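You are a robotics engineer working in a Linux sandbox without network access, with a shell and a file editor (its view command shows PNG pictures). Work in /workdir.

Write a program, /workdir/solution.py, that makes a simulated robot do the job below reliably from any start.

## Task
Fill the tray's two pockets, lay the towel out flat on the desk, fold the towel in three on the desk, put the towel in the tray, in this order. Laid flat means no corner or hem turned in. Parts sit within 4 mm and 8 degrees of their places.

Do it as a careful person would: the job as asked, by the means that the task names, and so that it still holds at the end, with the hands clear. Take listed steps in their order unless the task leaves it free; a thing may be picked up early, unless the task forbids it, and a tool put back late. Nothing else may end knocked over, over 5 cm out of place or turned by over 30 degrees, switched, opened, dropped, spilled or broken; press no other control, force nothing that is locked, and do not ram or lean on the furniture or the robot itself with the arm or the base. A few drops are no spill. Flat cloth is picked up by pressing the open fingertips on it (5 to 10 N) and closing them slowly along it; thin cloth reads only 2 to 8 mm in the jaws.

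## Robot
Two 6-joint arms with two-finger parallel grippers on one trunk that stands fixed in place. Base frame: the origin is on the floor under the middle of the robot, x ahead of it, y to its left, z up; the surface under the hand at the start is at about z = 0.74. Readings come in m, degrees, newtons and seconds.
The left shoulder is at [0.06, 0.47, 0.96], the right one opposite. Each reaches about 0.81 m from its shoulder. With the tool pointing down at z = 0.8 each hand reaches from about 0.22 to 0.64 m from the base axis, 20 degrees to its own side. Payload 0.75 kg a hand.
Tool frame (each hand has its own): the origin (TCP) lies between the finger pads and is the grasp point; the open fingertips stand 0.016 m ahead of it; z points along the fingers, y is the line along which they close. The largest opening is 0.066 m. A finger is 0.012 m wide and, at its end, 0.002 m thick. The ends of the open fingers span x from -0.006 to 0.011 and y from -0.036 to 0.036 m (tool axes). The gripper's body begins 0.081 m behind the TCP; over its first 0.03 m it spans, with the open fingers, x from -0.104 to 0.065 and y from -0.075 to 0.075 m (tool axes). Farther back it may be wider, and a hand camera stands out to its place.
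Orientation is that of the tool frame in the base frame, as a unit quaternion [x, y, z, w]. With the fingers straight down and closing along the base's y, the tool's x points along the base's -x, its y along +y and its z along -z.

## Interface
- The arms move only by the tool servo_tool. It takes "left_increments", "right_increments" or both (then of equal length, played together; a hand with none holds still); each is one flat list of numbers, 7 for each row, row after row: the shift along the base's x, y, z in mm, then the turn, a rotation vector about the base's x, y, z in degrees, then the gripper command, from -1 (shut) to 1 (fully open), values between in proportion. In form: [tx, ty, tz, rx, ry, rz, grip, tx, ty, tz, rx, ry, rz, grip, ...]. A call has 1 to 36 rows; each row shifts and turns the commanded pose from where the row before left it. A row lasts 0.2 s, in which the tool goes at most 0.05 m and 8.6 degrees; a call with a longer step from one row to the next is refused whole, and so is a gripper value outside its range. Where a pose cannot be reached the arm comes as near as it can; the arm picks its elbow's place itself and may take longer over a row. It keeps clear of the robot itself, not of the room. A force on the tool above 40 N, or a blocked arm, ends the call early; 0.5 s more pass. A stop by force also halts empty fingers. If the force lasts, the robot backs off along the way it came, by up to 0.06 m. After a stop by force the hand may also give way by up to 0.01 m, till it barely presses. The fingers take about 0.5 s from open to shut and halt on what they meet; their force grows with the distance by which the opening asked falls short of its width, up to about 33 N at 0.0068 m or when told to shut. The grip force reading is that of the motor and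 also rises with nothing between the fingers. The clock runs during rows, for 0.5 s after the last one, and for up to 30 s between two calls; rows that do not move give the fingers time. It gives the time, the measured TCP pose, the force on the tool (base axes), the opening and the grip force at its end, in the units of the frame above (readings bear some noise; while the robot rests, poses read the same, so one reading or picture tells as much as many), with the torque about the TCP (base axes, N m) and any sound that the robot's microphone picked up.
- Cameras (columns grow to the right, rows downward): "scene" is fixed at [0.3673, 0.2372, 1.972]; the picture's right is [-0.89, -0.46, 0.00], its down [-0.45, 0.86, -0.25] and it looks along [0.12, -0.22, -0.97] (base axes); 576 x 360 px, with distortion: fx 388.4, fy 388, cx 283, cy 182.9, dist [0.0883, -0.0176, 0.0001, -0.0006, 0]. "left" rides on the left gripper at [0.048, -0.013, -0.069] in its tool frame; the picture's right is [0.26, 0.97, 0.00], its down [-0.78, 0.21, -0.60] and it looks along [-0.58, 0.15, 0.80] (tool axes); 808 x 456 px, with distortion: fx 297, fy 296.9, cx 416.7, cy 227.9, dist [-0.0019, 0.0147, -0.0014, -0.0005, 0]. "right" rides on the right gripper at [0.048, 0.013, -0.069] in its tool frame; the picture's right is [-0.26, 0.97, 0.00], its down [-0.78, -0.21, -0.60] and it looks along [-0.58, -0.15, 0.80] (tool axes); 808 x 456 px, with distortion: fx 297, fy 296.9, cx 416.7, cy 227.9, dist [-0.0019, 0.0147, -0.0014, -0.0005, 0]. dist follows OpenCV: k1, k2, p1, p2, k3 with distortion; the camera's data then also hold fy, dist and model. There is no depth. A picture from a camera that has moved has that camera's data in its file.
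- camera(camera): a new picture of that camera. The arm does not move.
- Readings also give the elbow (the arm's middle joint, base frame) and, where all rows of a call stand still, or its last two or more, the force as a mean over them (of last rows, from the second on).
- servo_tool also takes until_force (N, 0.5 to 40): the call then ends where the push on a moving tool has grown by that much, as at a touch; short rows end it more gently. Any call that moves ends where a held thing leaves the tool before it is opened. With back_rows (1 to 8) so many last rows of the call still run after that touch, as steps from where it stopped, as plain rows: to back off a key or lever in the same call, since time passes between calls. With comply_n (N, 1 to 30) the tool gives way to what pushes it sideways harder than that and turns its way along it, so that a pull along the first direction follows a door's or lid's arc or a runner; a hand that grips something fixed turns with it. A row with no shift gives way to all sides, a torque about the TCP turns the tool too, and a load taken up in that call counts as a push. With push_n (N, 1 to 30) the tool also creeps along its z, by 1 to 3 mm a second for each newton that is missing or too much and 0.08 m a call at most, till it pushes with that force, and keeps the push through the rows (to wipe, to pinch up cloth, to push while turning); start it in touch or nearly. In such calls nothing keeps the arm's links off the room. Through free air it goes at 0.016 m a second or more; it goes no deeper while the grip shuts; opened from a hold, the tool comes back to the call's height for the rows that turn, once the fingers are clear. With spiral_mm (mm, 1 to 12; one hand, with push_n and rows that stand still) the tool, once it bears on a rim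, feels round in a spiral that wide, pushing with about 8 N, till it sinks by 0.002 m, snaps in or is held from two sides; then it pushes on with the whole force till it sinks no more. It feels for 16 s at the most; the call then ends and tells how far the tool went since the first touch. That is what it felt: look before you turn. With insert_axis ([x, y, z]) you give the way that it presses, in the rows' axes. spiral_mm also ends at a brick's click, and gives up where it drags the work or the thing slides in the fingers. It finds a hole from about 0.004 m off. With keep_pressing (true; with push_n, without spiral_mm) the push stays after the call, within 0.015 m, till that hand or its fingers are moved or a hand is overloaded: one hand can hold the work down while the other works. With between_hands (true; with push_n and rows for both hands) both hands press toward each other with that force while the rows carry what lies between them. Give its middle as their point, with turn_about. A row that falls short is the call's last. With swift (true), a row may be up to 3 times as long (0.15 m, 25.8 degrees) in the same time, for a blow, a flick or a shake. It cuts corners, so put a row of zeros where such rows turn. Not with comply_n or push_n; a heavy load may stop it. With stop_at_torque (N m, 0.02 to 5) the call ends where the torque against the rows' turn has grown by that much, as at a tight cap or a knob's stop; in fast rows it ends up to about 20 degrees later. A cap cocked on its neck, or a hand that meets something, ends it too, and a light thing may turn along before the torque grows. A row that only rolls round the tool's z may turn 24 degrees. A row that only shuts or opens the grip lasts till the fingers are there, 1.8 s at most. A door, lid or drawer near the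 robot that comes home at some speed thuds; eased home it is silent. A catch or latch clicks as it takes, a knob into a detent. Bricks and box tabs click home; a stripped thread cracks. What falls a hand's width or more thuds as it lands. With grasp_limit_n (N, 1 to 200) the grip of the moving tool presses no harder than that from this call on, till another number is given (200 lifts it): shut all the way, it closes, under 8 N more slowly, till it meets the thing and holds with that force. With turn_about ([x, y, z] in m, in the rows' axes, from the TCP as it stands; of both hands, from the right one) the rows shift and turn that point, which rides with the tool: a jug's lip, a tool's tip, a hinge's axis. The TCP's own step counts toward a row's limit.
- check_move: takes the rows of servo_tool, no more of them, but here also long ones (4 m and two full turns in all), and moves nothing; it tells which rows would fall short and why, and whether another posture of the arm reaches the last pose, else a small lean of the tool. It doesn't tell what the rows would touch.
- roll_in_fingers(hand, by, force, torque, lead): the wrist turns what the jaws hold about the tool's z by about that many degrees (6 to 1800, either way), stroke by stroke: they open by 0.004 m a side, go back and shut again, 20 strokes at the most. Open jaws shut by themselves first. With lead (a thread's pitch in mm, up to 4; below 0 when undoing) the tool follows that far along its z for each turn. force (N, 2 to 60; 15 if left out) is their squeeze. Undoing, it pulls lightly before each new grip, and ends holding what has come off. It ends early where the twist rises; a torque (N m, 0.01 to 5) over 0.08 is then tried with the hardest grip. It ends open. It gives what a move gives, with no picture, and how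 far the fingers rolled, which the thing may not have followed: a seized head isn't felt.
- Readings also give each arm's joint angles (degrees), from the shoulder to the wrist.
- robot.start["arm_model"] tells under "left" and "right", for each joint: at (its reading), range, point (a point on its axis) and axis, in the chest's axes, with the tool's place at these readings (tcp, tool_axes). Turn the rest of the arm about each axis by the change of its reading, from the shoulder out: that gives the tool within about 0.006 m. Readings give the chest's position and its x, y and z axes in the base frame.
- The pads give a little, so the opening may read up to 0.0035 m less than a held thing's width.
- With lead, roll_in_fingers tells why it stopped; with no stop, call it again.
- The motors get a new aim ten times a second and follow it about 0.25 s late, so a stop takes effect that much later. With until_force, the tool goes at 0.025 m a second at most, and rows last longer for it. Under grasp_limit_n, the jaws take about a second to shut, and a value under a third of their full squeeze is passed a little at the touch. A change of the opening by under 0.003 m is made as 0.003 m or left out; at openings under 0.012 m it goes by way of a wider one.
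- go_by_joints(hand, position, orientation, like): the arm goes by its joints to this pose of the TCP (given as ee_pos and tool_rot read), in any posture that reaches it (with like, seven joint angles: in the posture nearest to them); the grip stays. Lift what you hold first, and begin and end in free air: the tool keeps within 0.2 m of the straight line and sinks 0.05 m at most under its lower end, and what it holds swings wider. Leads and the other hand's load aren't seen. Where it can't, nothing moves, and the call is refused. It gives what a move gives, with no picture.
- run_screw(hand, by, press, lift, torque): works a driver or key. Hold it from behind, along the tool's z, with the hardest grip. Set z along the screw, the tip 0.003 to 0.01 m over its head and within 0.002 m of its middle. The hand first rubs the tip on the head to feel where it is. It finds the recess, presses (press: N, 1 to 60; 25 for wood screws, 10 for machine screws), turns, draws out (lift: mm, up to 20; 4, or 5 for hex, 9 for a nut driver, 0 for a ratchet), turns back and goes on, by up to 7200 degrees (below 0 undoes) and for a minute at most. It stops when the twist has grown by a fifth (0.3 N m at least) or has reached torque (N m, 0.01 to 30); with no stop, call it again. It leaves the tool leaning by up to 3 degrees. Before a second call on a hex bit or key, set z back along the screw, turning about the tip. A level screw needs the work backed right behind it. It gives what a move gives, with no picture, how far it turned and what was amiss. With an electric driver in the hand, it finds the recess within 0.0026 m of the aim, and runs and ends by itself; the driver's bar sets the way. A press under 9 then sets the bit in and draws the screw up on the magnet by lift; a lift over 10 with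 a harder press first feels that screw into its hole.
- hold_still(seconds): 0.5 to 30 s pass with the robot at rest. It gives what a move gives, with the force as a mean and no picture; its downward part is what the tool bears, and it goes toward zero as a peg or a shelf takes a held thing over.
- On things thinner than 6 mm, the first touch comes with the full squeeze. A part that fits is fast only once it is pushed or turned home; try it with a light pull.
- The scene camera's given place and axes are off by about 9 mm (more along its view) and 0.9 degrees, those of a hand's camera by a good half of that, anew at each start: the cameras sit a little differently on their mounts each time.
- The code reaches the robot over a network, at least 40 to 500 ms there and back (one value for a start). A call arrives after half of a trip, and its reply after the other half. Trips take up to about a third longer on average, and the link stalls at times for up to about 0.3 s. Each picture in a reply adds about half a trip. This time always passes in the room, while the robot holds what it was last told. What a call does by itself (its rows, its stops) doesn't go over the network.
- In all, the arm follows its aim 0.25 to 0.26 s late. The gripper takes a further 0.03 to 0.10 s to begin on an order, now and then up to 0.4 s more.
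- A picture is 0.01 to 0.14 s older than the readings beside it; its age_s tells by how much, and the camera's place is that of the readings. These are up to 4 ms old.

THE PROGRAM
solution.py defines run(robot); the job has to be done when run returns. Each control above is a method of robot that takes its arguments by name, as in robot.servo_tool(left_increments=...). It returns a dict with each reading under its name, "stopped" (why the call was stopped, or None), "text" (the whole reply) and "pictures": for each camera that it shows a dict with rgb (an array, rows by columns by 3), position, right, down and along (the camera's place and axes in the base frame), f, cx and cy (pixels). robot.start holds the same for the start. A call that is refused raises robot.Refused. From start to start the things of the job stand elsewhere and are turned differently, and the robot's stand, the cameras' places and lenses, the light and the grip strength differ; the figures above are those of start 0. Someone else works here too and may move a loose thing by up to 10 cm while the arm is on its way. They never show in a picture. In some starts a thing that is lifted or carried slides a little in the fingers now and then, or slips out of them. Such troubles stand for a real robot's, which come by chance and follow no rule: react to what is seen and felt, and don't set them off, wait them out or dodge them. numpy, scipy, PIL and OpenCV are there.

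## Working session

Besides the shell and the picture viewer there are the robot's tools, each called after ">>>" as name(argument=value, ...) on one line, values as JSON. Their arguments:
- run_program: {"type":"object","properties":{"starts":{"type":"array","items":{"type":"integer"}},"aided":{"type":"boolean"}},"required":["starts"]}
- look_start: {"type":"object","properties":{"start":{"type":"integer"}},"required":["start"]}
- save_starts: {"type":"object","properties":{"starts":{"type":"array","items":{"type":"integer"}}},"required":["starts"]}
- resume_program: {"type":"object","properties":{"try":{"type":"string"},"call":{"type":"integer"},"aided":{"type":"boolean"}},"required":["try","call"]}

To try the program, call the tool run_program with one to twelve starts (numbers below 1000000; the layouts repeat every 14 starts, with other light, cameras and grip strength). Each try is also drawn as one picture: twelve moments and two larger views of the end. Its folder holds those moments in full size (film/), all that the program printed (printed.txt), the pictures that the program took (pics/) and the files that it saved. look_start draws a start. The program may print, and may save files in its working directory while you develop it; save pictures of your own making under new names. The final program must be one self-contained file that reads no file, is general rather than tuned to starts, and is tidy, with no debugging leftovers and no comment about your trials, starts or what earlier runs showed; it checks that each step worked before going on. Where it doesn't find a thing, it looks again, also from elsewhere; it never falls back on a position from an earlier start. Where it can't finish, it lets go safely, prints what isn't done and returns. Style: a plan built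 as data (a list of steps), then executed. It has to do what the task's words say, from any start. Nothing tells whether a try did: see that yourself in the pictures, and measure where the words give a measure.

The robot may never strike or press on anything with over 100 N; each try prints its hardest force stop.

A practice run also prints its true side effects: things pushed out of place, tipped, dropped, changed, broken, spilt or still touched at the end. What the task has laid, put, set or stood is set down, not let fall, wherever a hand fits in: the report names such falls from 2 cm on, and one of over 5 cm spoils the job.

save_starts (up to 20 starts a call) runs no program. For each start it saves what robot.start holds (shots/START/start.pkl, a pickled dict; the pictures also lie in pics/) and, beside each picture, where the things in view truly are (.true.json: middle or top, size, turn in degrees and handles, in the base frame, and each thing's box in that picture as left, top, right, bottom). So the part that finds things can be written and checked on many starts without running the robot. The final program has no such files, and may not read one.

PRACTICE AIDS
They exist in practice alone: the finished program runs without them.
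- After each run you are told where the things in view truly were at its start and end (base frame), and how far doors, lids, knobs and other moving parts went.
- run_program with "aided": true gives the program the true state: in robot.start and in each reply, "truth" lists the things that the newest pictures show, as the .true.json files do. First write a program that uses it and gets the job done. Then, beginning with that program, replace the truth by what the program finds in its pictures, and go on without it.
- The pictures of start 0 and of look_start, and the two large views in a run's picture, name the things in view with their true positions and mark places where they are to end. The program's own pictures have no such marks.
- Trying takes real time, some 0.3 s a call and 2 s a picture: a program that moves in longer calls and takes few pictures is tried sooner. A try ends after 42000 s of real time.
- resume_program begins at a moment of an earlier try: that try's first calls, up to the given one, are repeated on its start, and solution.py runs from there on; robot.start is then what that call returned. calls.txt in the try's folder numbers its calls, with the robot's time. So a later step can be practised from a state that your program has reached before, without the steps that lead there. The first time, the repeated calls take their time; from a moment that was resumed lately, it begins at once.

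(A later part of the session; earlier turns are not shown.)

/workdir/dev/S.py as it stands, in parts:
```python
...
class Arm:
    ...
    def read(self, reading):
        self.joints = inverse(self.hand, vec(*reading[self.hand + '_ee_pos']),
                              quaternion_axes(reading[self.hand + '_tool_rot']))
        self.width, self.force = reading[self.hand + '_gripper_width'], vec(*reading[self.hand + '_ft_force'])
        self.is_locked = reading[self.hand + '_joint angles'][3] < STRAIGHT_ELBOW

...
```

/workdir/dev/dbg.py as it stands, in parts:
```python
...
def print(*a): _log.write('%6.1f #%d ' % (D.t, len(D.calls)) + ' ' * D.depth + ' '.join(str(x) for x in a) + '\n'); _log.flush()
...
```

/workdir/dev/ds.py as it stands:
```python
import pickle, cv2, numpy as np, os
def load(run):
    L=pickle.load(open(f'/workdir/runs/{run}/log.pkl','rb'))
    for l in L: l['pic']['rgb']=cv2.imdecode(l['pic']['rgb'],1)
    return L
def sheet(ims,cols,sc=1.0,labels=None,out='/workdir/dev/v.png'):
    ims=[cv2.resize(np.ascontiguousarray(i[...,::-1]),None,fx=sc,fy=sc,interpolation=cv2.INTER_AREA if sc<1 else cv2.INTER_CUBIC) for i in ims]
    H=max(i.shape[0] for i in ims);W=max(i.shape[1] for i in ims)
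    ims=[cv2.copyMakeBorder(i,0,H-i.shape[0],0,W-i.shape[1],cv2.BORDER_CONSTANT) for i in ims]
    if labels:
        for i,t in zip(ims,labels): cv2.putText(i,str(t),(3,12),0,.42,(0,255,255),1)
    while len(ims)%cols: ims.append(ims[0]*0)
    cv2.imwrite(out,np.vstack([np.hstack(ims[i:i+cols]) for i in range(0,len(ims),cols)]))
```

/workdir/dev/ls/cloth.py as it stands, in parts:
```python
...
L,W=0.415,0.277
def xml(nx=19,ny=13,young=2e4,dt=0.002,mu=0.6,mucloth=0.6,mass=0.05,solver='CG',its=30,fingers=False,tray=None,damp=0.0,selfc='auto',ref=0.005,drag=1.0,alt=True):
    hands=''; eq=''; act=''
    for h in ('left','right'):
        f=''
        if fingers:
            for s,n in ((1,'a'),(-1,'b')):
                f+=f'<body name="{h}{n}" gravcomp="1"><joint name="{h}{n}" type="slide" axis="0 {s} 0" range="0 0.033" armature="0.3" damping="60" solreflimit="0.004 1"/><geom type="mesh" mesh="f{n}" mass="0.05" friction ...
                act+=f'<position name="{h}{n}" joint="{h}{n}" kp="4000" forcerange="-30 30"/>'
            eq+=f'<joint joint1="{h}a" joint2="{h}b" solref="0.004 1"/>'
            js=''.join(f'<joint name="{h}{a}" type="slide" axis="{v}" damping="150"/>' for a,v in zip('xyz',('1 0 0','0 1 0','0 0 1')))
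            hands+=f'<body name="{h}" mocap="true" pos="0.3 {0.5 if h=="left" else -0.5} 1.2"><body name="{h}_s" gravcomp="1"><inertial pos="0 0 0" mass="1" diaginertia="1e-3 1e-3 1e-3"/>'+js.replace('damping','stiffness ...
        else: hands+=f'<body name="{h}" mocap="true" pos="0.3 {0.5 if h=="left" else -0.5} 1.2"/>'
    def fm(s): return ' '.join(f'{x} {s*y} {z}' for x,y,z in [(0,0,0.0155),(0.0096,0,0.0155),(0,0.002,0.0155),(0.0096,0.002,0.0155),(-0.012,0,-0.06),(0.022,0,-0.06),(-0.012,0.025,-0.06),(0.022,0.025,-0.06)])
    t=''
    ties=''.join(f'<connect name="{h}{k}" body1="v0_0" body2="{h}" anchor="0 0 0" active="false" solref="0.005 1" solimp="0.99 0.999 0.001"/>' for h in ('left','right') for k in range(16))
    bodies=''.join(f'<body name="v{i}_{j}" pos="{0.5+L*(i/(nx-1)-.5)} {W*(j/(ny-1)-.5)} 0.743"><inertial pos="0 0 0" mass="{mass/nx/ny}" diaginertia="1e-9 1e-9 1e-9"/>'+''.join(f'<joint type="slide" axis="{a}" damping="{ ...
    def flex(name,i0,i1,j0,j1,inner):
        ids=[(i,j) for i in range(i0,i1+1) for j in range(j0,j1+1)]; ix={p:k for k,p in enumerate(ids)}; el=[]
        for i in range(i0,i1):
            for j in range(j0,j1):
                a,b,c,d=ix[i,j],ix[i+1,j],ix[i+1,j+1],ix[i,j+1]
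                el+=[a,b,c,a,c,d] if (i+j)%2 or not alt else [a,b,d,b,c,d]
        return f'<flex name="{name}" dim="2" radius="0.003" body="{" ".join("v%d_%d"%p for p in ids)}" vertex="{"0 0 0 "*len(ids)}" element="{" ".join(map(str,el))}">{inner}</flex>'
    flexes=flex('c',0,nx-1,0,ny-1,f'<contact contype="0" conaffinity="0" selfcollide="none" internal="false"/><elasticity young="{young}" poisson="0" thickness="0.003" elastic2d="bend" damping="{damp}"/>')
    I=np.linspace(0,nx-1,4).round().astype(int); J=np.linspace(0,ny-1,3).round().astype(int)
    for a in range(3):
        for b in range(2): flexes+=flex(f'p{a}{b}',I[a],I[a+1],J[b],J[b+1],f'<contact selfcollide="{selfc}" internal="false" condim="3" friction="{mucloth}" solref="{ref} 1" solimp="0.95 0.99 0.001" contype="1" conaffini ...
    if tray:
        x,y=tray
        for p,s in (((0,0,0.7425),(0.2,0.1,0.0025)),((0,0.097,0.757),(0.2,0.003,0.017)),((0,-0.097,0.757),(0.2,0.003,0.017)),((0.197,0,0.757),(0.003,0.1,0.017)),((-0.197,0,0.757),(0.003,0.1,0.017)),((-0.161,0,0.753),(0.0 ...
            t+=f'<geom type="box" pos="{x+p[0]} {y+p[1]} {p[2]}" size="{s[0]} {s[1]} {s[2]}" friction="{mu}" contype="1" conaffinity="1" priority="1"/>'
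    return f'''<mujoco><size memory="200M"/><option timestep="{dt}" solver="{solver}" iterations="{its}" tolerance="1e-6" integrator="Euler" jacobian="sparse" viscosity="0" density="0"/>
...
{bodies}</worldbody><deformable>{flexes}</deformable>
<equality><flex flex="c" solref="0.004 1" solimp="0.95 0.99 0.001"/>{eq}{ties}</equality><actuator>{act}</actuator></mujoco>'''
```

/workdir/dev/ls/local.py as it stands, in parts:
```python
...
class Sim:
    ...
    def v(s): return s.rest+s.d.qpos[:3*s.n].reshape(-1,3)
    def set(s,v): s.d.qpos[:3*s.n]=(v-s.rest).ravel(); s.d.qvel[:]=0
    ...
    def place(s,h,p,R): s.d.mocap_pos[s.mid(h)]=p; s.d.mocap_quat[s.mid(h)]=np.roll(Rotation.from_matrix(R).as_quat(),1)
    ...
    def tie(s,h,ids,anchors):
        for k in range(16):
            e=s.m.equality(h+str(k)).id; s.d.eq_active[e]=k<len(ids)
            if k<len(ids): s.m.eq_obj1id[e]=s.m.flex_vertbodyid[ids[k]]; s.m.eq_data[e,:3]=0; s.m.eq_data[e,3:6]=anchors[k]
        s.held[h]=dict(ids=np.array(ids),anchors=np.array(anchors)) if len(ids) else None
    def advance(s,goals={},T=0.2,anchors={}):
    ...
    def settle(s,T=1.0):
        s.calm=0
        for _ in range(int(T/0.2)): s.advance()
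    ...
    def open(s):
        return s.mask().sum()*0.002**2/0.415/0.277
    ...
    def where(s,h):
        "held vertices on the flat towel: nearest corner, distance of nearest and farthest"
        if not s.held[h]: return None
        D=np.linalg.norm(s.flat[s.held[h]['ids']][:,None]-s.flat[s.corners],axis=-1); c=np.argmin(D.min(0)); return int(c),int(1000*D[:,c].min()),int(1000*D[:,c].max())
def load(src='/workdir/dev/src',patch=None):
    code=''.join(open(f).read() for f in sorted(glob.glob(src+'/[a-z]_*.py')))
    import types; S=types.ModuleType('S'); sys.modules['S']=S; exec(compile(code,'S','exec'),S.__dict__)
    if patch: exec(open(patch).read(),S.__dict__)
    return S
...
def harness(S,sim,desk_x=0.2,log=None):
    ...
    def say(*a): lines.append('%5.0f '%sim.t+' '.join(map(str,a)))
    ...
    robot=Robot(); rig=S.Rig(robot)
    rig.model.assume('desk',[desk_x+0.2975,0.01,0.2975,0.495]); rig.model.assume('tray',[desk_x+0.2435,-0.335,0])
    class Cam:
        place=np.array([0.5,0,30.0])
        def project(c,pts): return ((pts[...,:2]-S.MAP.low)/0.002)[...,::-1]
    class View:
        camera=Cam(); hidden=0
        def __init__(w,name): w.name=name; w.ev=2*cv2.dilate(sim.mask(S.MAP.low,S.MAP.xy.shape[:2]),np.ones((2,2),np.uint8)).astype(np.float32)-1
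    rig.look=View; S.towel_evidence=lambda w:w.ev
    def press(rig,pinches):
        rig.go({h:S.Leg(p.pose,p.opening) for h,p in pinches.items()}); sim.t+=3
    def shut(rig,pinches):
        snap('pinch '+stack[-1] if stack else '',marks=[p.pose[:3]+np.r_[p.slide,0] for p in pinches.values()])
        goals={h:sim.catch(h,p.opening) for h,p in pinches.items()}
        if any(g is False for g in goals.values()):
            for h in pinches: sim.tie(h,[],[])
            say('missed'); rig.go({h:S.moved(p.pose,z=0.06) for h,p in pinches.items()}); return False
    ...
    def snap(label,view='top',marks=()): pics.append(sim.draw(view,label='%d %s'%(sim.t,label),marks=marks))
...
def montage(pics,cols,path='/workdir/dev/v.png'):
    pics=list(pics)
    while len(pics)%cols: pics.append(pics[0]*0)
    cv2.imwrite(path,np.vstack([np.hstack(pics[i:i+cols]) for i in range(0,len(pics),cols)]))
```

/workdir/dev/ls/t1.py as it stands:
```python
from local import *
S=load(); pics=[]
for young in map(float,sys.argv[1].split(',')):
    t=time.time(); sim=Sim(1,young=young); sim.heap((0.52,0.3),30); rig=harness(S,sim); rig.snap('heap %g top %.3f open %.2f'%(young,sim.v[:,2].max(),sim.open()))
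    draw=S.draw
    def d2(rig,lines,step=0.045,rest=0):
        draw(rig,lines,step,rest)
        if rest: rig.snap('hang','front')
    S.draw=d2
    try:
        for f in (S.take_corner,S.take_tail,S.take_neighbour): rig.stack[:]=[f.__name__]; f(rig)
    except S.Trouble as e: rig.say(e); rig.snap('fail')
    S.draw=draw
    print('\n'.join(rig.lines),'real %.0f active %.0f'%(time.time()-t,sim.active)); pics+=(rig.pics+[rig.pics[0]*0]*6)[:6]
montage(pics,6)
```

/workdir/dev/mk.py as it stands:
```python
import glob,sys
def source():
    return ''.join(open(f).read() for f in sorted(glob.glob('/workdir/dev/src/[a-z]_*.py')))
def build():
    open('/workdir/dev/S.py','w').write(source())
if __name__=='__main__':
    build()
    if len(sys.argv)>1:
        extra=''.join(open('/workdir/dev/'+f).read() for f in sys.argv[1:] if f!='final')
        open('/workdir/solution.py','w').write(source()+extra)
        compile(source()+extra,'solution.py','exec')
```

View /workdir/dev/v.png

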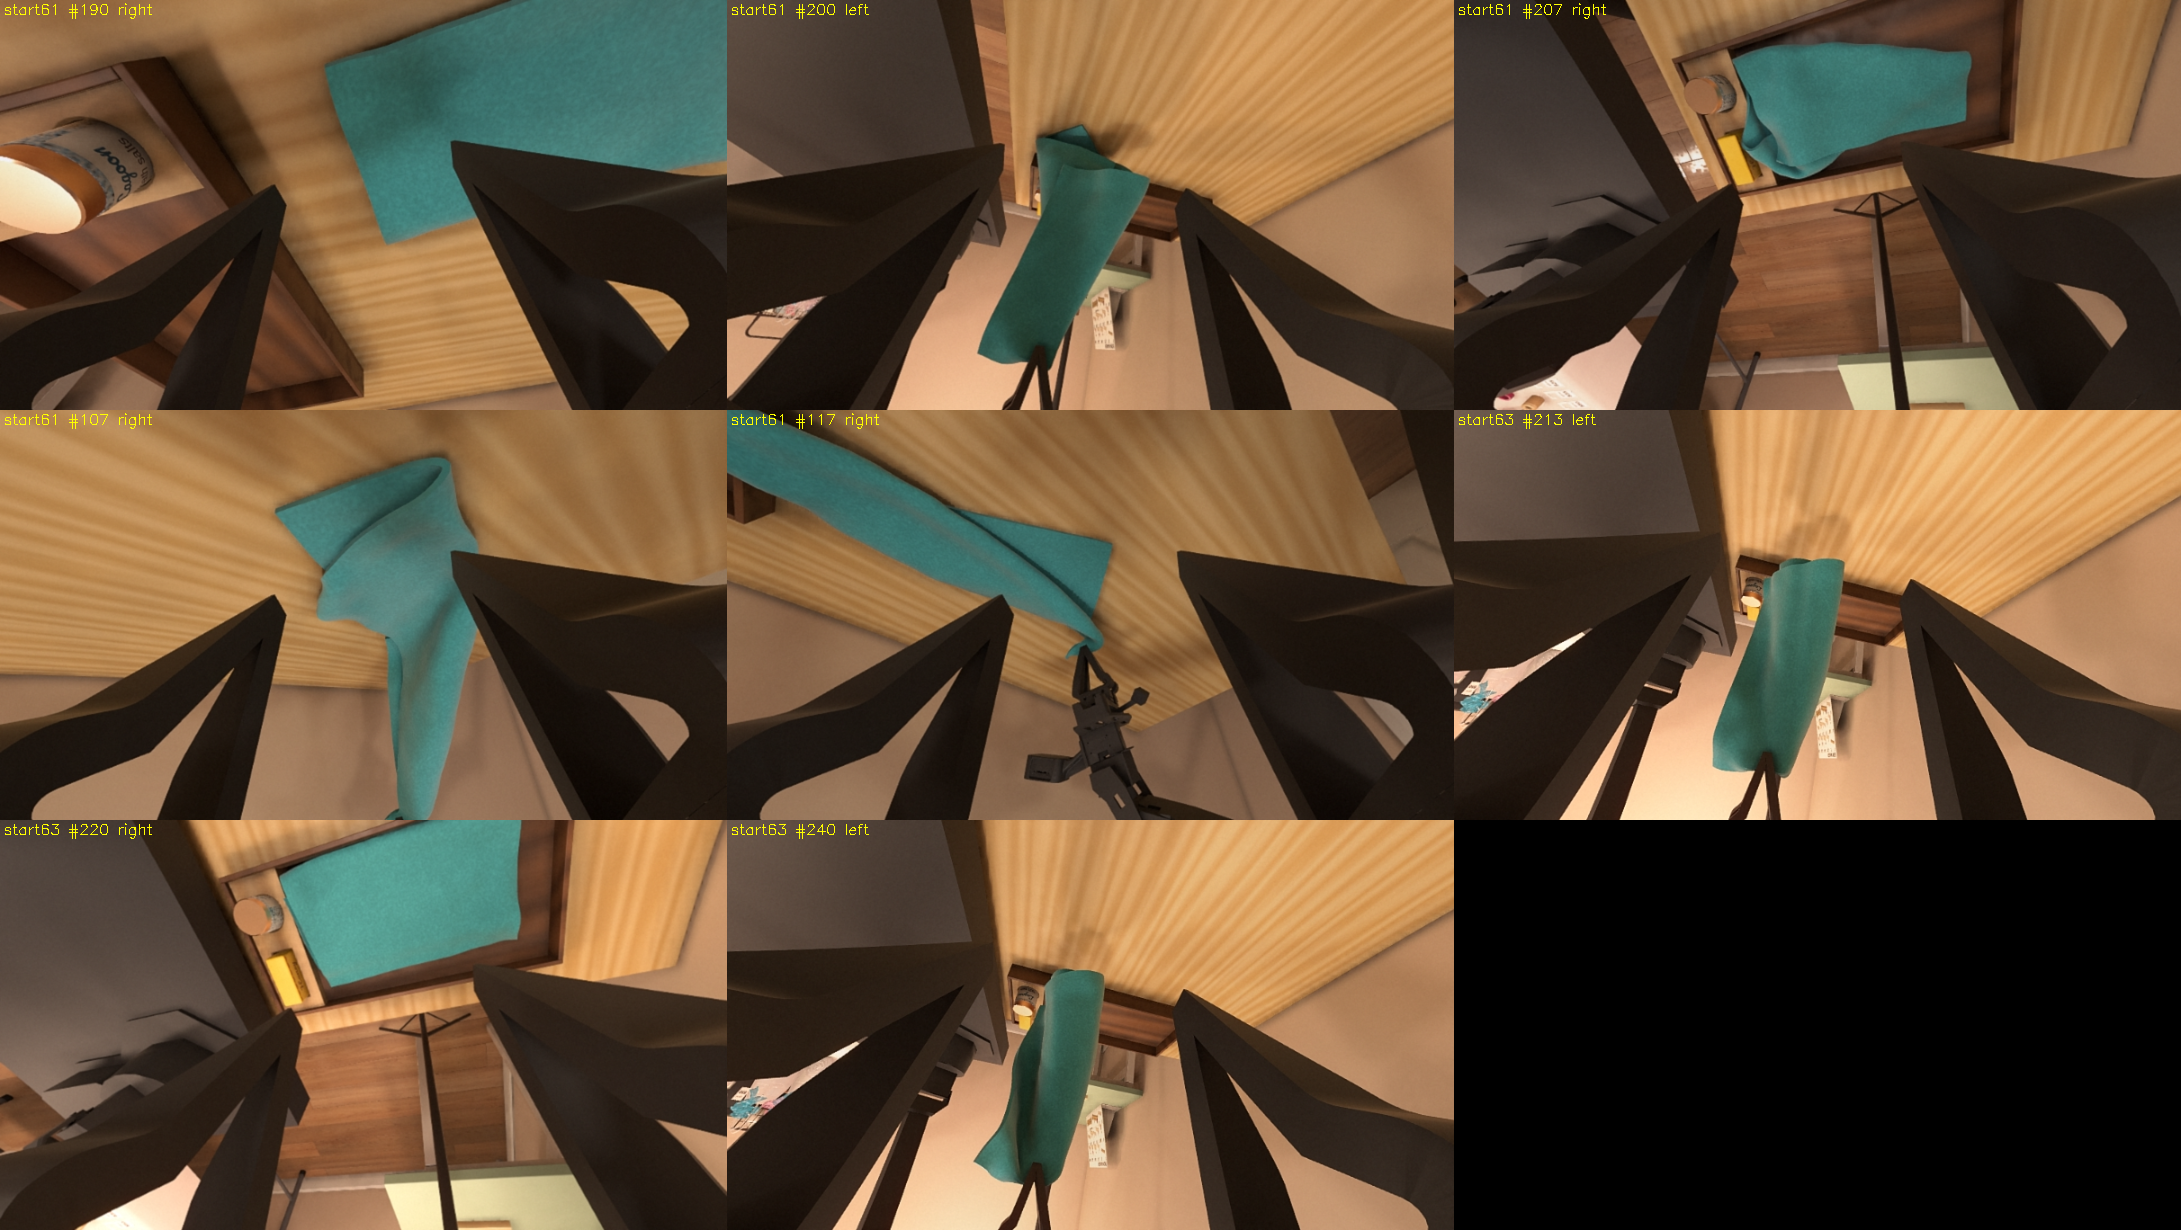

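```bash
cd /workdir/dev/ls && sed -i "s/    rig.look=View; S.towel_evidence=lambda w:w.ev/    rig.look=View; S.towel_evidence=lambda w:w.ev; rig.towel=S.Outline(rig.model,[View('scene')])/" local.py && timeout 550 python3 t1.py 2e3,8e3,3e4
```

```text
   17   holds (1, 23, 46) None limit 9.000
   42 FORCE STOP
   42 force real 9 active 12
   17   holds (1, 23, 46) None limit 9.000
   42 FORCE STOP
   42 force real 9 active 12
   17   holds (1, 23, 46) None limit 9.000
   42 FORCE STOP
   42 force real 9 active 12
```

View /workdir/dev/v.png

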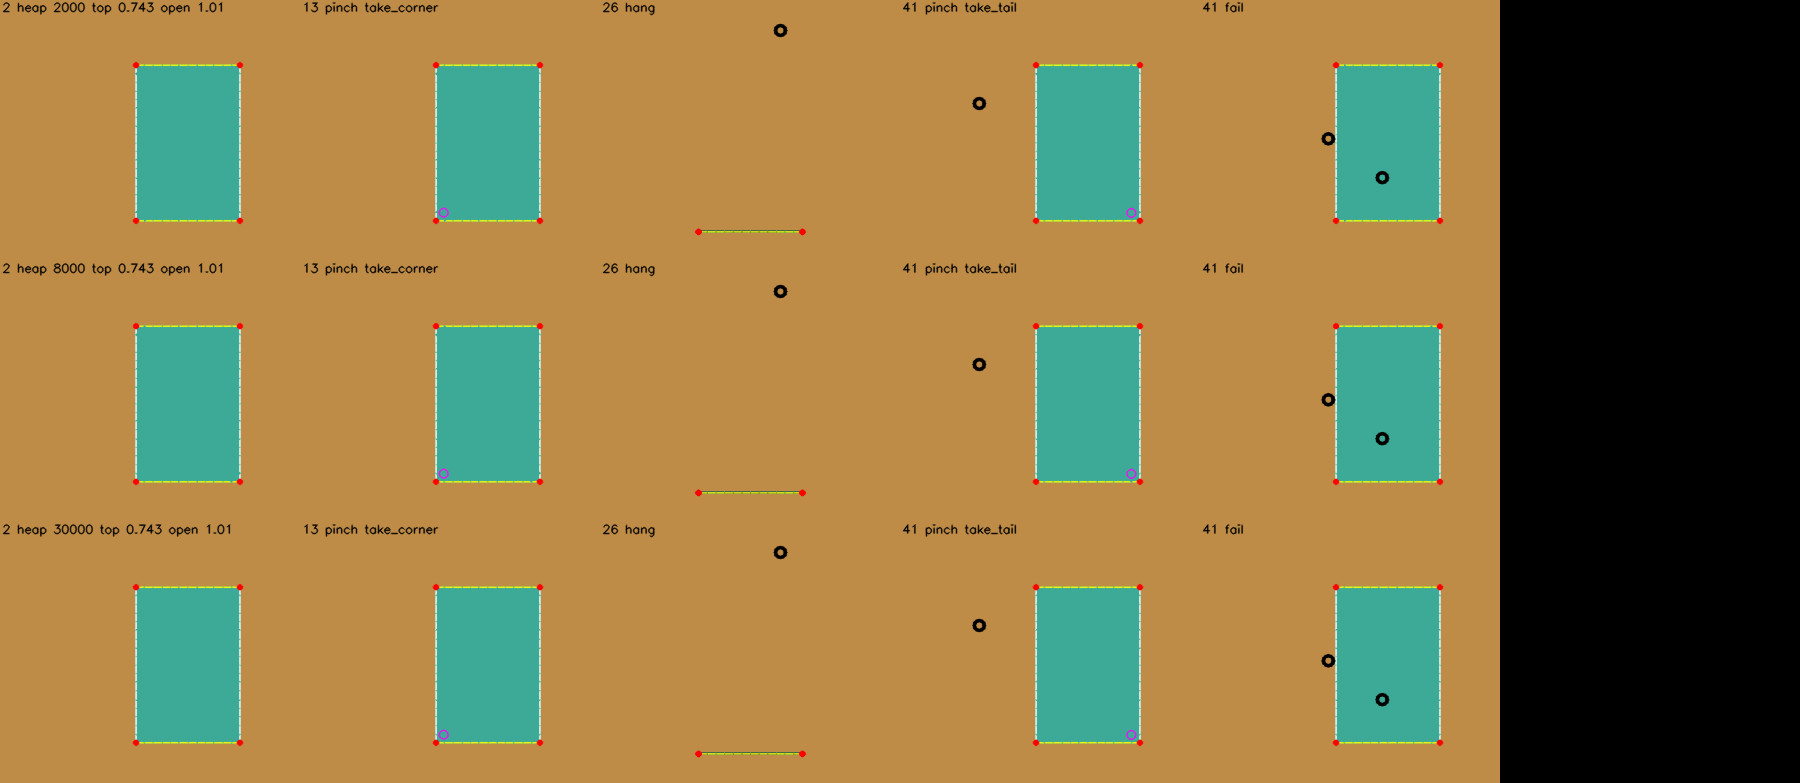

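```bash
cd /workdir/dev/ls && cat > t0.py <<'E'
from local import *
for kw in (dict(),dict(young=1e2),dict(its=100),dict(dt=0.001),dict(solver='Newton',its=10)):
    sim=Sim(1,**kw); k=6*13+6; p=sim.v[k]; sim.place('left',p,np.eye(3)); ids=[k,k+1,k+13]; sim.tie('left',ids,sim.v[ids]-p); t=time.time(); o=[]
    for i in range(8):
        sim.advance({'left':(p+[0,0,0.04*(i+1)],np.eye(3))}); o.append('%.2f/%.3f/%d'%(sim.d.time,sim.v[:,2].max(),sim.d.solver_niter[0]))
    print(kw,*o,[w.number for w in sim.d.warning],round(time.time()-t,1))
E
timeout 550 python3 t0.py
```

```text
{} 0.14/0.743/7 0.34/0.743/7 0.54/0.743/6 0.74/0.743/6 0.94/0.743/7 1.14/0.743/7 1.34/0.743/8 1.54/0.743/7 [0, 0, 0, 0, 0, 1, 0] 1.9
{'young': 100.0} 0.13/0.743/7 0.33/0.743/7 0.53/0.743/7 0.73/0.743/7 0.93/0.743/8 1.13/0.743/8 1.33/0.743/7 1.53/0.743/7 [0, 0, 0, 0, 0, 1, 0] 2.0
{'its': 100} 0.20/0.781/95 0.40/0.821/100 0.60/0.861/88 0.80/0.901/100 1.00/0.941/82 1.20/0.981/100 1.40/1.021/77 1.60/1.061/60 [0, 0, 0, 0, 0, 0, 0] 3.6
{'dt': 0.001} 0.20/0.781/25 0.40/0.822/25 0.60/0.863/25 0.80/0.902/25 1.00/0.944/25 1.20/0.981/25 1.40/1.022/25 1.60/1.062/25 [0, 0, 0, 0, 0, 0, 0] 2.8
{'solver': 'Newton', 'its': 10} 0.20/0.781/4 0.40/0.821/6 0.60/0.861/6 0.80/0.901/5 1.00/0.941/5 1.20/0.981/5 1.40/1.021/2 1.60/1.061/5 [0, 0, 0, 0, 0, 0, 0] 5.6
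```

```bash
cd /workdir/dev/ls && sed -i 's/solimp=\\"0.99 0.999 0.001\\"/solimp=\\"0.9 0.95 0.001\\"/; s/solimp="0.99 0.999 0.001"/solimp="0.9 0.95 0.001"/; s/solimp="0.95 0.99 0.001"/solimp="0.9 0.95 0.001"/g' cloth.py && grep -o 'solimp[^/]*' cloth.py; cat > t0.py <<'E'
from local import *
for kw in (dict(its=30),dict(its=60),dict(its=100),dict(its=60,nx=16,ny=11),dict(its=60,young=5e4)):
    sim=Sim(1,**kw); k=0; p=sim.v[k]; sim.place('left',p,np.eye(3)); ids=[1,sim.ny,sim.ny+1]; sim.tie('left',ids,sim.v[ids]-p); t=time.time(); o=[]
    for i in range(16):
        sim.advance({'left':(p+[0,0,0.04*(i+1)],np.eye(3))}); o.append('%.1f/%d'%(sim.d.time,sim.d.solver_niter[0]))
    print(kw,*o[::3],[w.number for w in sim.d.warning],round(time.time()-t,1),np.ptp(sim.v,axis=0))
E
timeout 550 python3 t0.py
```

```text
solimp="0.9 0.95 0.001"
solimp="0.9 0.95 0.001" contype="1" conaffinity="1"
solimp="0.9 0.95 0.001"
{'its': 30} 0.2/30 0.8/30 1.4/30 2.0/25 2.6/23 3.2/13 [0, 0, 0, 0, 0, 0, 0] 2.5 [0.174 0.145 0.458]
{'its': 60} 0.2/40 0.8/41 1.4/43 2.0/34 2.6/30 3.2/13 [0, 0, 0, 0, 0, 0, 0] 2.5 [0.175 0.154 0.459]
{'its': 100} 0.2/40 0.8/41 1.4/43 2.0/34 2.6/30 3.2/13 [0, 0, 0, 0, 0, 0, 0] 2.1 [0.175 0.154 0.459]
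{'its': 60, 'nx': 16, 'ny': 11} 0.2/39 0.8/41 1.4/40 2.0/33 2.6/23 3.2/26 [0, 0, 0, 0, 0, 0, 0] 1.1 [0.148 0.153 0.433]
{'its': 60, 'young': 50000.0} 0.2/38 0.8/45 1.4/41 2.0/32 2.6/18 3.2/18 [0, 0, 0, 0, 0, 0, 0] 1.4 [0.163 0.189 0.469]
```

```bash
cd /workdir/dev/ls && sed -i 's/its=25/its=80/' local.py && timeout 550 python3 t1.py 3e3,1.5e4,6e4
```

```text
   20   holds (3, 0, 140) None limit 9.000
   39 the towel offers no hold where one is needed real 27 active 22
   18   holds (0, 23, 103) None limit 9.000
   36 the towel offers no hold where one is needed real 22 active 20
   19   holds (2, 23, 46) None limit 9.000
   36 the towel offers no hold where one is needed real 14 active 18
```

View /workdir/dev/v.png

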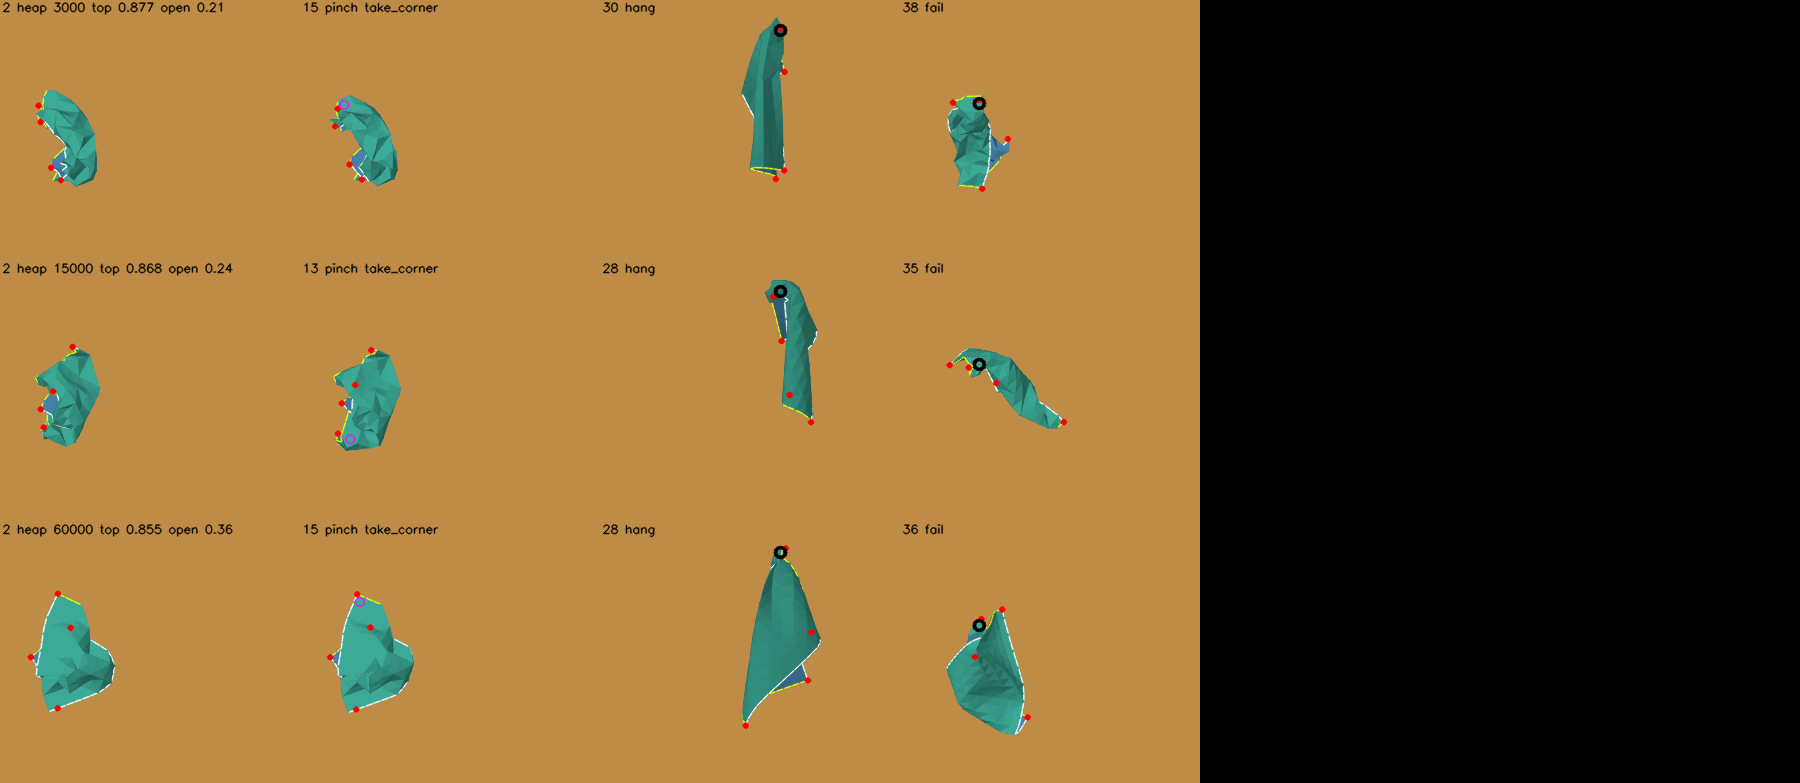

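```bash
cd /workdir/dev/ls && python3 - <<'E'
s=open('cloth.py').read()
s=s.replace("    I=np.linspace(0,nx-1,4)","""    names=' '.join(f'v{i}_{j}' for i in range(nx) for j in range(ny)); G=np.arange(nx*ny).reshape(nx,ny)
    def lines(name,pairs,inner=''):
        el=np.concatenate([np.stack([a.ravel(),b.ravel()],1) for a,b in pairs]).ravel()
        return f'<flex name="{name}" dim="1" radius="0.003" body="{names}" vertex="{"0 0 0 "*(nx*ny)}" element="{" ".join(map(str,el))}"><contact contype="0" conaffinity="0" selfcollide="none" internal="false"/>{inner}</flex>'
    flexes+=lines('weave',[(G[:-1],G[1:]),(G[:,:-1],G[:,1:])])+lines('bias',[(G[:-1,:-1],G[1:,1:]),(G[1:,:-1],G[:-1,1:])],f'<edge stiffness="{shear}" damping="0.003"/>')
    I=np.linspace(0,nx-1,4)""").replace('<flex flex="c"','<flex flex="weave"').replace("alt=True)","alt=True,shear=8)")
open('cloth.py','w').write(s)
s=open('t1.py').read()
s=s.replace("for young in map(float,sys.argv[1].split(',')):","for kw in eval(sys.argv[1]):").replace("Sim(1,young=young)","Sim(1,**kw)").replace("'heap %g top %.3f open %.2f'%(young,","'%s top %.3f op %.2f'%(list(kw.values()),")
open('t1.py','w').write(s)
E
timeout 550 python3 t1.py "[dict(young=y,shear=k) for y,k in ((3e3,3),(1.5e4,3),(3e3,10),(1.5e4,10))]"; grep -h -m1 "TOWEL open" ../../runs/017_start{57,58,59,60}/log.txt
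```

```text
   19   holds (1, 46, 134) None limit 9.000
   37 the towel offers no hold where one is needed real 27 active 19
   18   holds (1, 23, 117) None limit 9.000
   36 the towel offers no hold where one is needed real 23 active 18
   17   holds (1, 46, 138) None limit 9.000
   35 the towel offers no hold where one is needed real 18 active 20
   18   holds (2, 46, 138) None limit 9.000
   35 the towel offers no hold where one is needed real 17 active 15
 149.7 #93      TOWEL open 0.3 top 0.798 [[0.538, 0.388, 0.743], [0.437, 0.311, 0.743], [0.636, 0.196, 0.743], [0.548, 0.436, 0.765]]
 141.8 #93      TOWEL open 0.31 top 0.799 [[0.528, 0.442, 0.743], [0.452, 0.323, 0.743], [0.695, 0.299, 0.743], [0.498, 0.439, 0.76]]
 178.5 #103      TOWEL open 0.33 top 0.82 [[0.556, 0.348, 0.743], [0.448, 0.266, 0.743], [0.645, 0.129, 0.743], [0.597, 0.386, 0.757]]
 147.4 #95      TOWEL open 0.27 top 0.809 [[0.52, 0.36, 0.743], [0.475, 0.242, 0.743], [0.687, 0.297, 0.743], [0.484, 0.371, 0.745]]
```

View /workdir/dev/v.png

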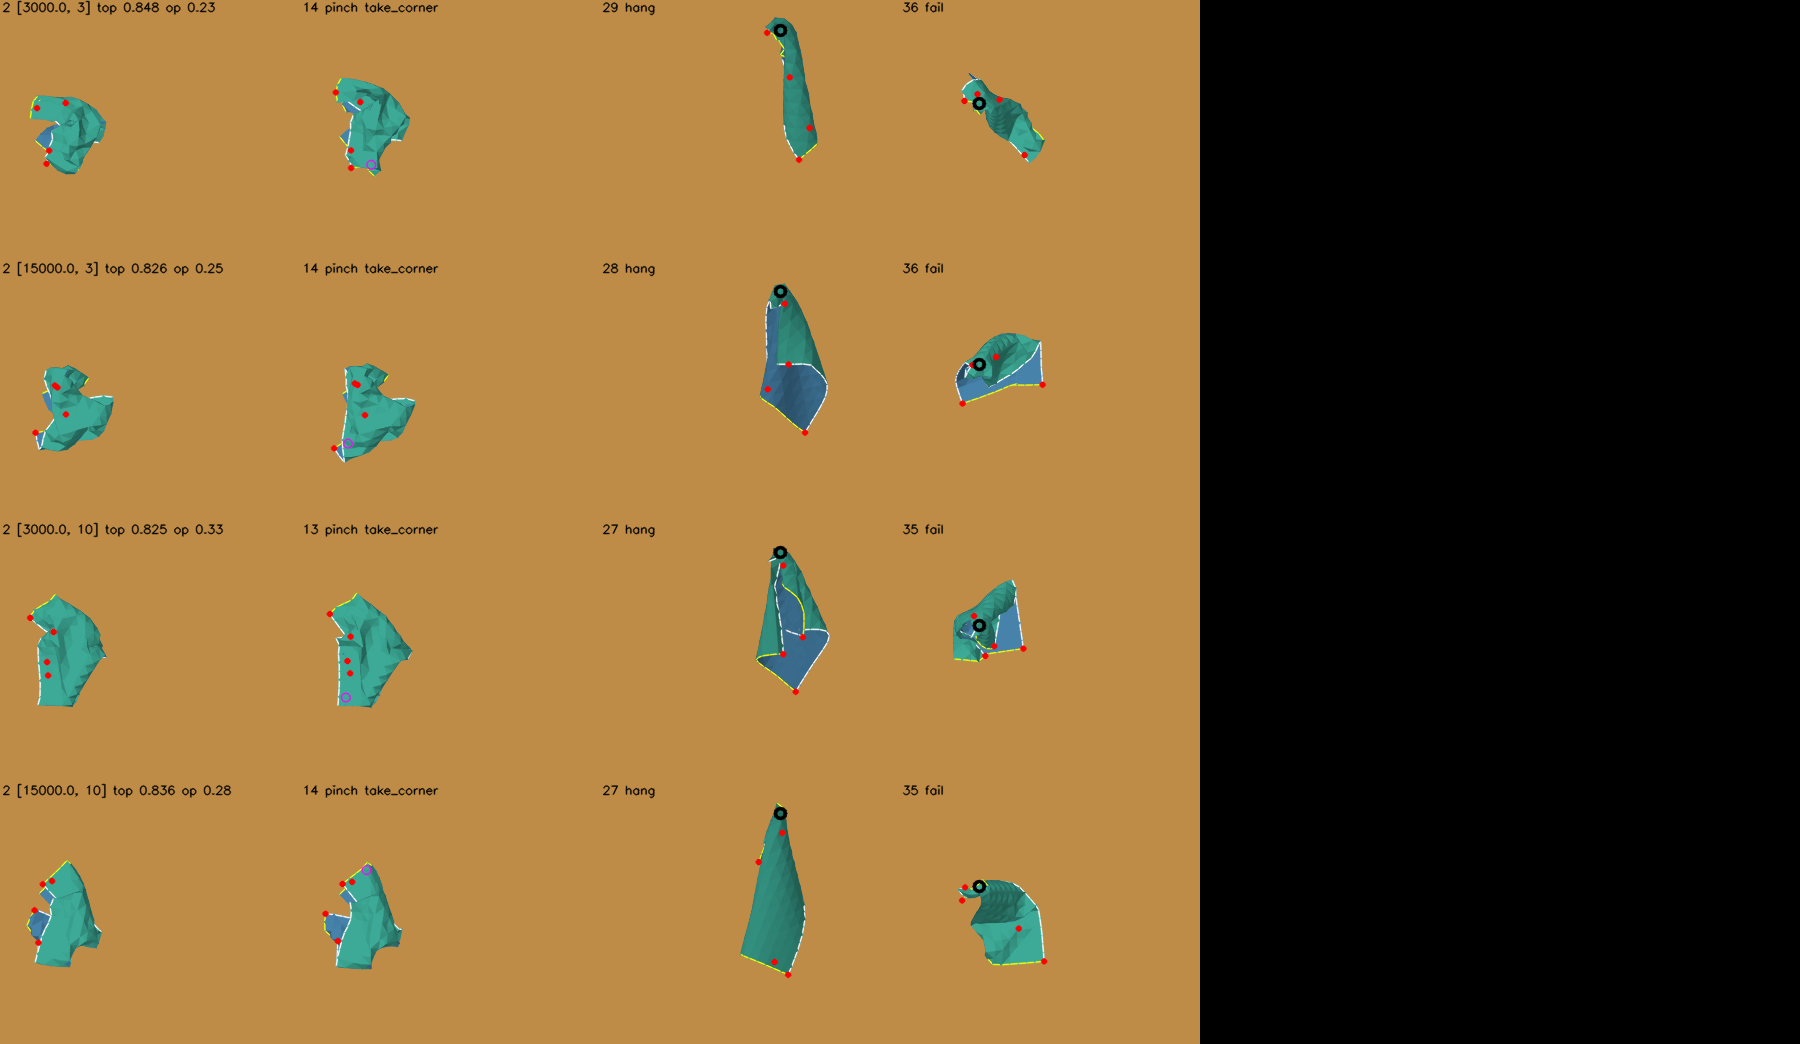

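```bash
cd /workdir && grep -h "TOWEL open" runs/017_start61/log.txt | sed -n 8,22p | cut -c1-200; cd dev/ls; cat > t2.py <<'E'
from local import *
S=load(); pics=[]
for kw in eval(sys.argv[1]):
    t=time.time(); sim=Sim(1,**kw); v=sim.rest.copy()
    x=v[:,0]-v[:,0].min(); r=0.012; f=x-0.26; a=np.clip(f/r,0,np.pi); v[:,0]+=np.where(f>0,-f+r*np.sin(a)-np.maximum(f-np.pi*r,0),0); v[:,2]+=r*(1-np.cos(a)); sim.set(v); sim.settle(1.0); top=sim.v[:,2].max()
    R=Rotation.from_euler('z',kw.get('yaw',200),degrees=True).as_matrix(); sim.set((sim.rest-sim.rest.mean(0))@R.T+[0.5,0.2,0.743]); sim.settle(0.4)
    rig=harness(S,sim)
    draw=S.draw
    def d2(rig,lines,step=0.045,rest=0):
        draw(rig,lines,step,rest)
        if rest: rig.snap('hang %s %.3f'%(list(kw.values()),top),'front'); rig.say(sim.v[sim.corners].round(3).tolist())
    S.draw=d2
    try:
        for f in (S.take_corner,S.take_tail,S.take_neighbour): rig.stack[:]=[f.__name__]; f(rig)
    except S.Trouble as e: rig.say(e); rig.snap('fail')
    S.draw=draw
    print(kw,top,'\n'.join(rig.lines),'real %.0f active %.0f'%(time.time()-t,sim.active)); pics+=(rig.pics[1:]+[rig.pics[0]*0]*6)[:4]
montage(pics,8)
E
timeout 550 python3 t2.py "[dict(young=y,shear=k) for y in (7e2,3e3,1.2e4) for k in (3,15)]"
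```

```text
 256.2 #133      TOWEL open 0.7 top 0.779 [[0.33, -0.134, 0.743], [0.387, 0.117, 0.751], [0.705, 0.072, 0.743], [0.723, -0.049, 0.748]]
 260.4 #136      TOWEL open 0.7 top 0.779 [[0.33, -0.134, 0.743], [0.387, 0.117, 0.751], [0.705, 0.072, 0.743], [0.723, -0.049, 0.748]]
 282.9 #147      TOWEL open 0.82 top 0.779 [[0.645, -0.101, 0.751], [0.615, 0.147, 0.759], [0.33, 0.188, 0.747], [0.298, -0.085, 0.743]]
 287.2 #150      TOWEL open 0.82 top 0.779 [[0.645, -0.101, 0.751], [0.615, 0.147, 0.759], [0.33, 0.188, 0.747], [0.298, -0.085, 0.743]]
 309.4 #159      TOWEL open 1.0 top 0.748 [[0.695, -0.136, 0.743], [0.686, 0.141, 0.743], [0.273, 0.131, 0.744], [0.28, -0.139, 0.743]]
 313.7 #162      TOWEL open 1.0 top 0.748 [[0.695, -0.136, 0.743], [0.686, 0.141, 0.743], [0.273, 0.131, 0.744], [0.28, -0.139, 0.743]]
 324.9 #167      TOWEL open 0.75 top 0.931 [[0.545, -0.144, 0.743], [0.54, 0.133, 0.743], [0.244, 0.123, 0.916], [0.246, -0.136, 0.917]]
 333.0 #173      TOWEL open 0.68 top 0.759 [[0.545, -0.144, 0.743], [0.54, 0.133, 0.743], [0.386, 0.129, 0.749], [0.386, -0.141, 0.758]]
 336.9 #176      TOWEL open 0.68 top 0.759 [[0.545, -0.144, 0.743], [0.54, 0.133, 0.743], [0.386, 0.129, 0.749], [0.386, -0.141, 0.758]]
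 353.1 #185      TOWEL open 0.35 top 0.77 [[0.271, -0.146, 0.766], [0.267, 0.127, 0.77], [0.398, 0.13, 0.752], [0.387, -0.14, 0.763]]
 369.2 #190      TOWEL open 0.35 top 0.77 [[0.271, -0.146, 0.766], [0.267, 0.127, 0.77], [0.398, 0.13, 0.752], [0.387, -0.14, 0.763]]
 383.6 #198  held at {'left': ([0.259, 0.48, 1.086], 0.066), 'right': ([0.338, -0.143, 1.091], 0.0114)} TOWEL open 0.12 top 1.098 [[0.267, -0.165, 1.09], [0.3, -0.104, 0.829], [0.423, -0.124, 0.822], 
 394.9 #202  held at {'left': ([0.33, 0.141, 1.041], 0.066), 'right': ([0.343, -0.355, 1.097], 0.0108)} TOWEL open 0.12 top 1.102 [[0.355, -0.43, 1.086], [0.324, -0.365, 0.827], [0.339, -0.249, 0.749]
 399.8 #204  held at {'left': ([0.33, 0.141, 1.041], 0.066), 'right': ([0.549, -0.334, 0.78], 0.0108)} TOWEL open 0.3 top 0.797 [[0.585, -0.371, 0.766], [0.333, -0.389, 0.778], [0.338, -0.249, 0.75], 
 409.0 #208       TOWEL open 0.34 top 0.797 [[0.595, -0.399, 0.748], [0.333, -0.389, 0.778], [0.338, -0.249, 0.749], [0.394, -0.326, 0.753]]
{'young': 700.0, 'shear': 3} 0.7491965154219271    17   holds (3, 23, 46) None limit 9.000
   26 [[0.27, -0.031, 0.91], [0.256, -0.126, 0.788], [0.281, -0.089, 1.038], [0.287, -0.079, 1.253]]
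   45   holds (3, 23, 46) (1, 46, 83) limit 0.382
   50 [[0.303, -0.178, 0.941], [0.281, -0.27, 1.165], [0.251, -0.002, 0.934], [0.279, 0.158, 1.135]]
   70   holds (3, 23, 46) (2, 23, 46) limit 0.212 real 19 active 26
{'young': 700.0, 'shear': 15} 0.7491959114937384    17   holds (3, 23, 46) None limit 9.000
   26 [[0.272, -0.119, 0.913], [0.327, -0.069, 0.82], [0.228, -0.094, 1.049], [0.246, -0.076, 1.264]]
   34 the towel offers no hold where one is needed real 9 active 14
{'young': 3000.0, 'shear': 3} 0.7491936855926333    17   holds (3, 23, 46) None limit 9.000
   26 [[0.249, -0.069, 0.91], [0.253, -0.132, 0.788], [0.292, -0.072, 1.036], [0.286, -0.079, 1.252]]
   44   holds (3, 23, 46) (1, 23, 46) limit 0.429
   49 [[0.28, -0.153, 0.912], [0.269, -0.277, 1.151], [0.277, 0.046, 0.911], [0.279, 0.159, 1.135]]
   70   holds (3, 23, 46) (2, 23, 51) limit 0.235 real 16 active 25
{'young': 3000.0, 'shear': 15} 0.7491943416210654    17   holds (3, 23, 46) None limit 9.000
   26 [[0.268, -0.125, 0.913], [0.329, -0.069, 0.819], [0.235, -0.099, 1.048], [0.246, -0.076, 1.264]]
   34 the towel offers no hold where one is needed real 9 active 13
{'young': 12000.0, 'shear': 3} 0.7491846870261292    17   holds (3, 23, 46) None limit 9.000
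   26 [[0.244, -0.052, 0.911], [0.262, -0.136, 0.789], [0.321, -0.078, 1.046], [0.285, -0.078, 1.251]]
   44   holds (3, 23, 46) (1, 23, 46) limit 0.429
   49 [[0.278, -0.154, 0.913], [0.266, -0.279, 1.149], [0.281, 0.045, 0.911], [0.278, 0.161, 1.134]]
   70   holds (3, 23, 46) (2, 23, 51) limit 0.235 real 17 active 26
{'young': 12000.0, 'shear': 15} 0.7491863943600762    17   holds (3, 23, 46) None limit 9.000
   26 [[0.268, -0.135, 0.909], [0.336, -0.066, 0.817], [0.245, -0.07, 1.047], [0.272, -0.073, 1.245]]
   34 the towel offers no hold where one is needed real 8 active 13
```

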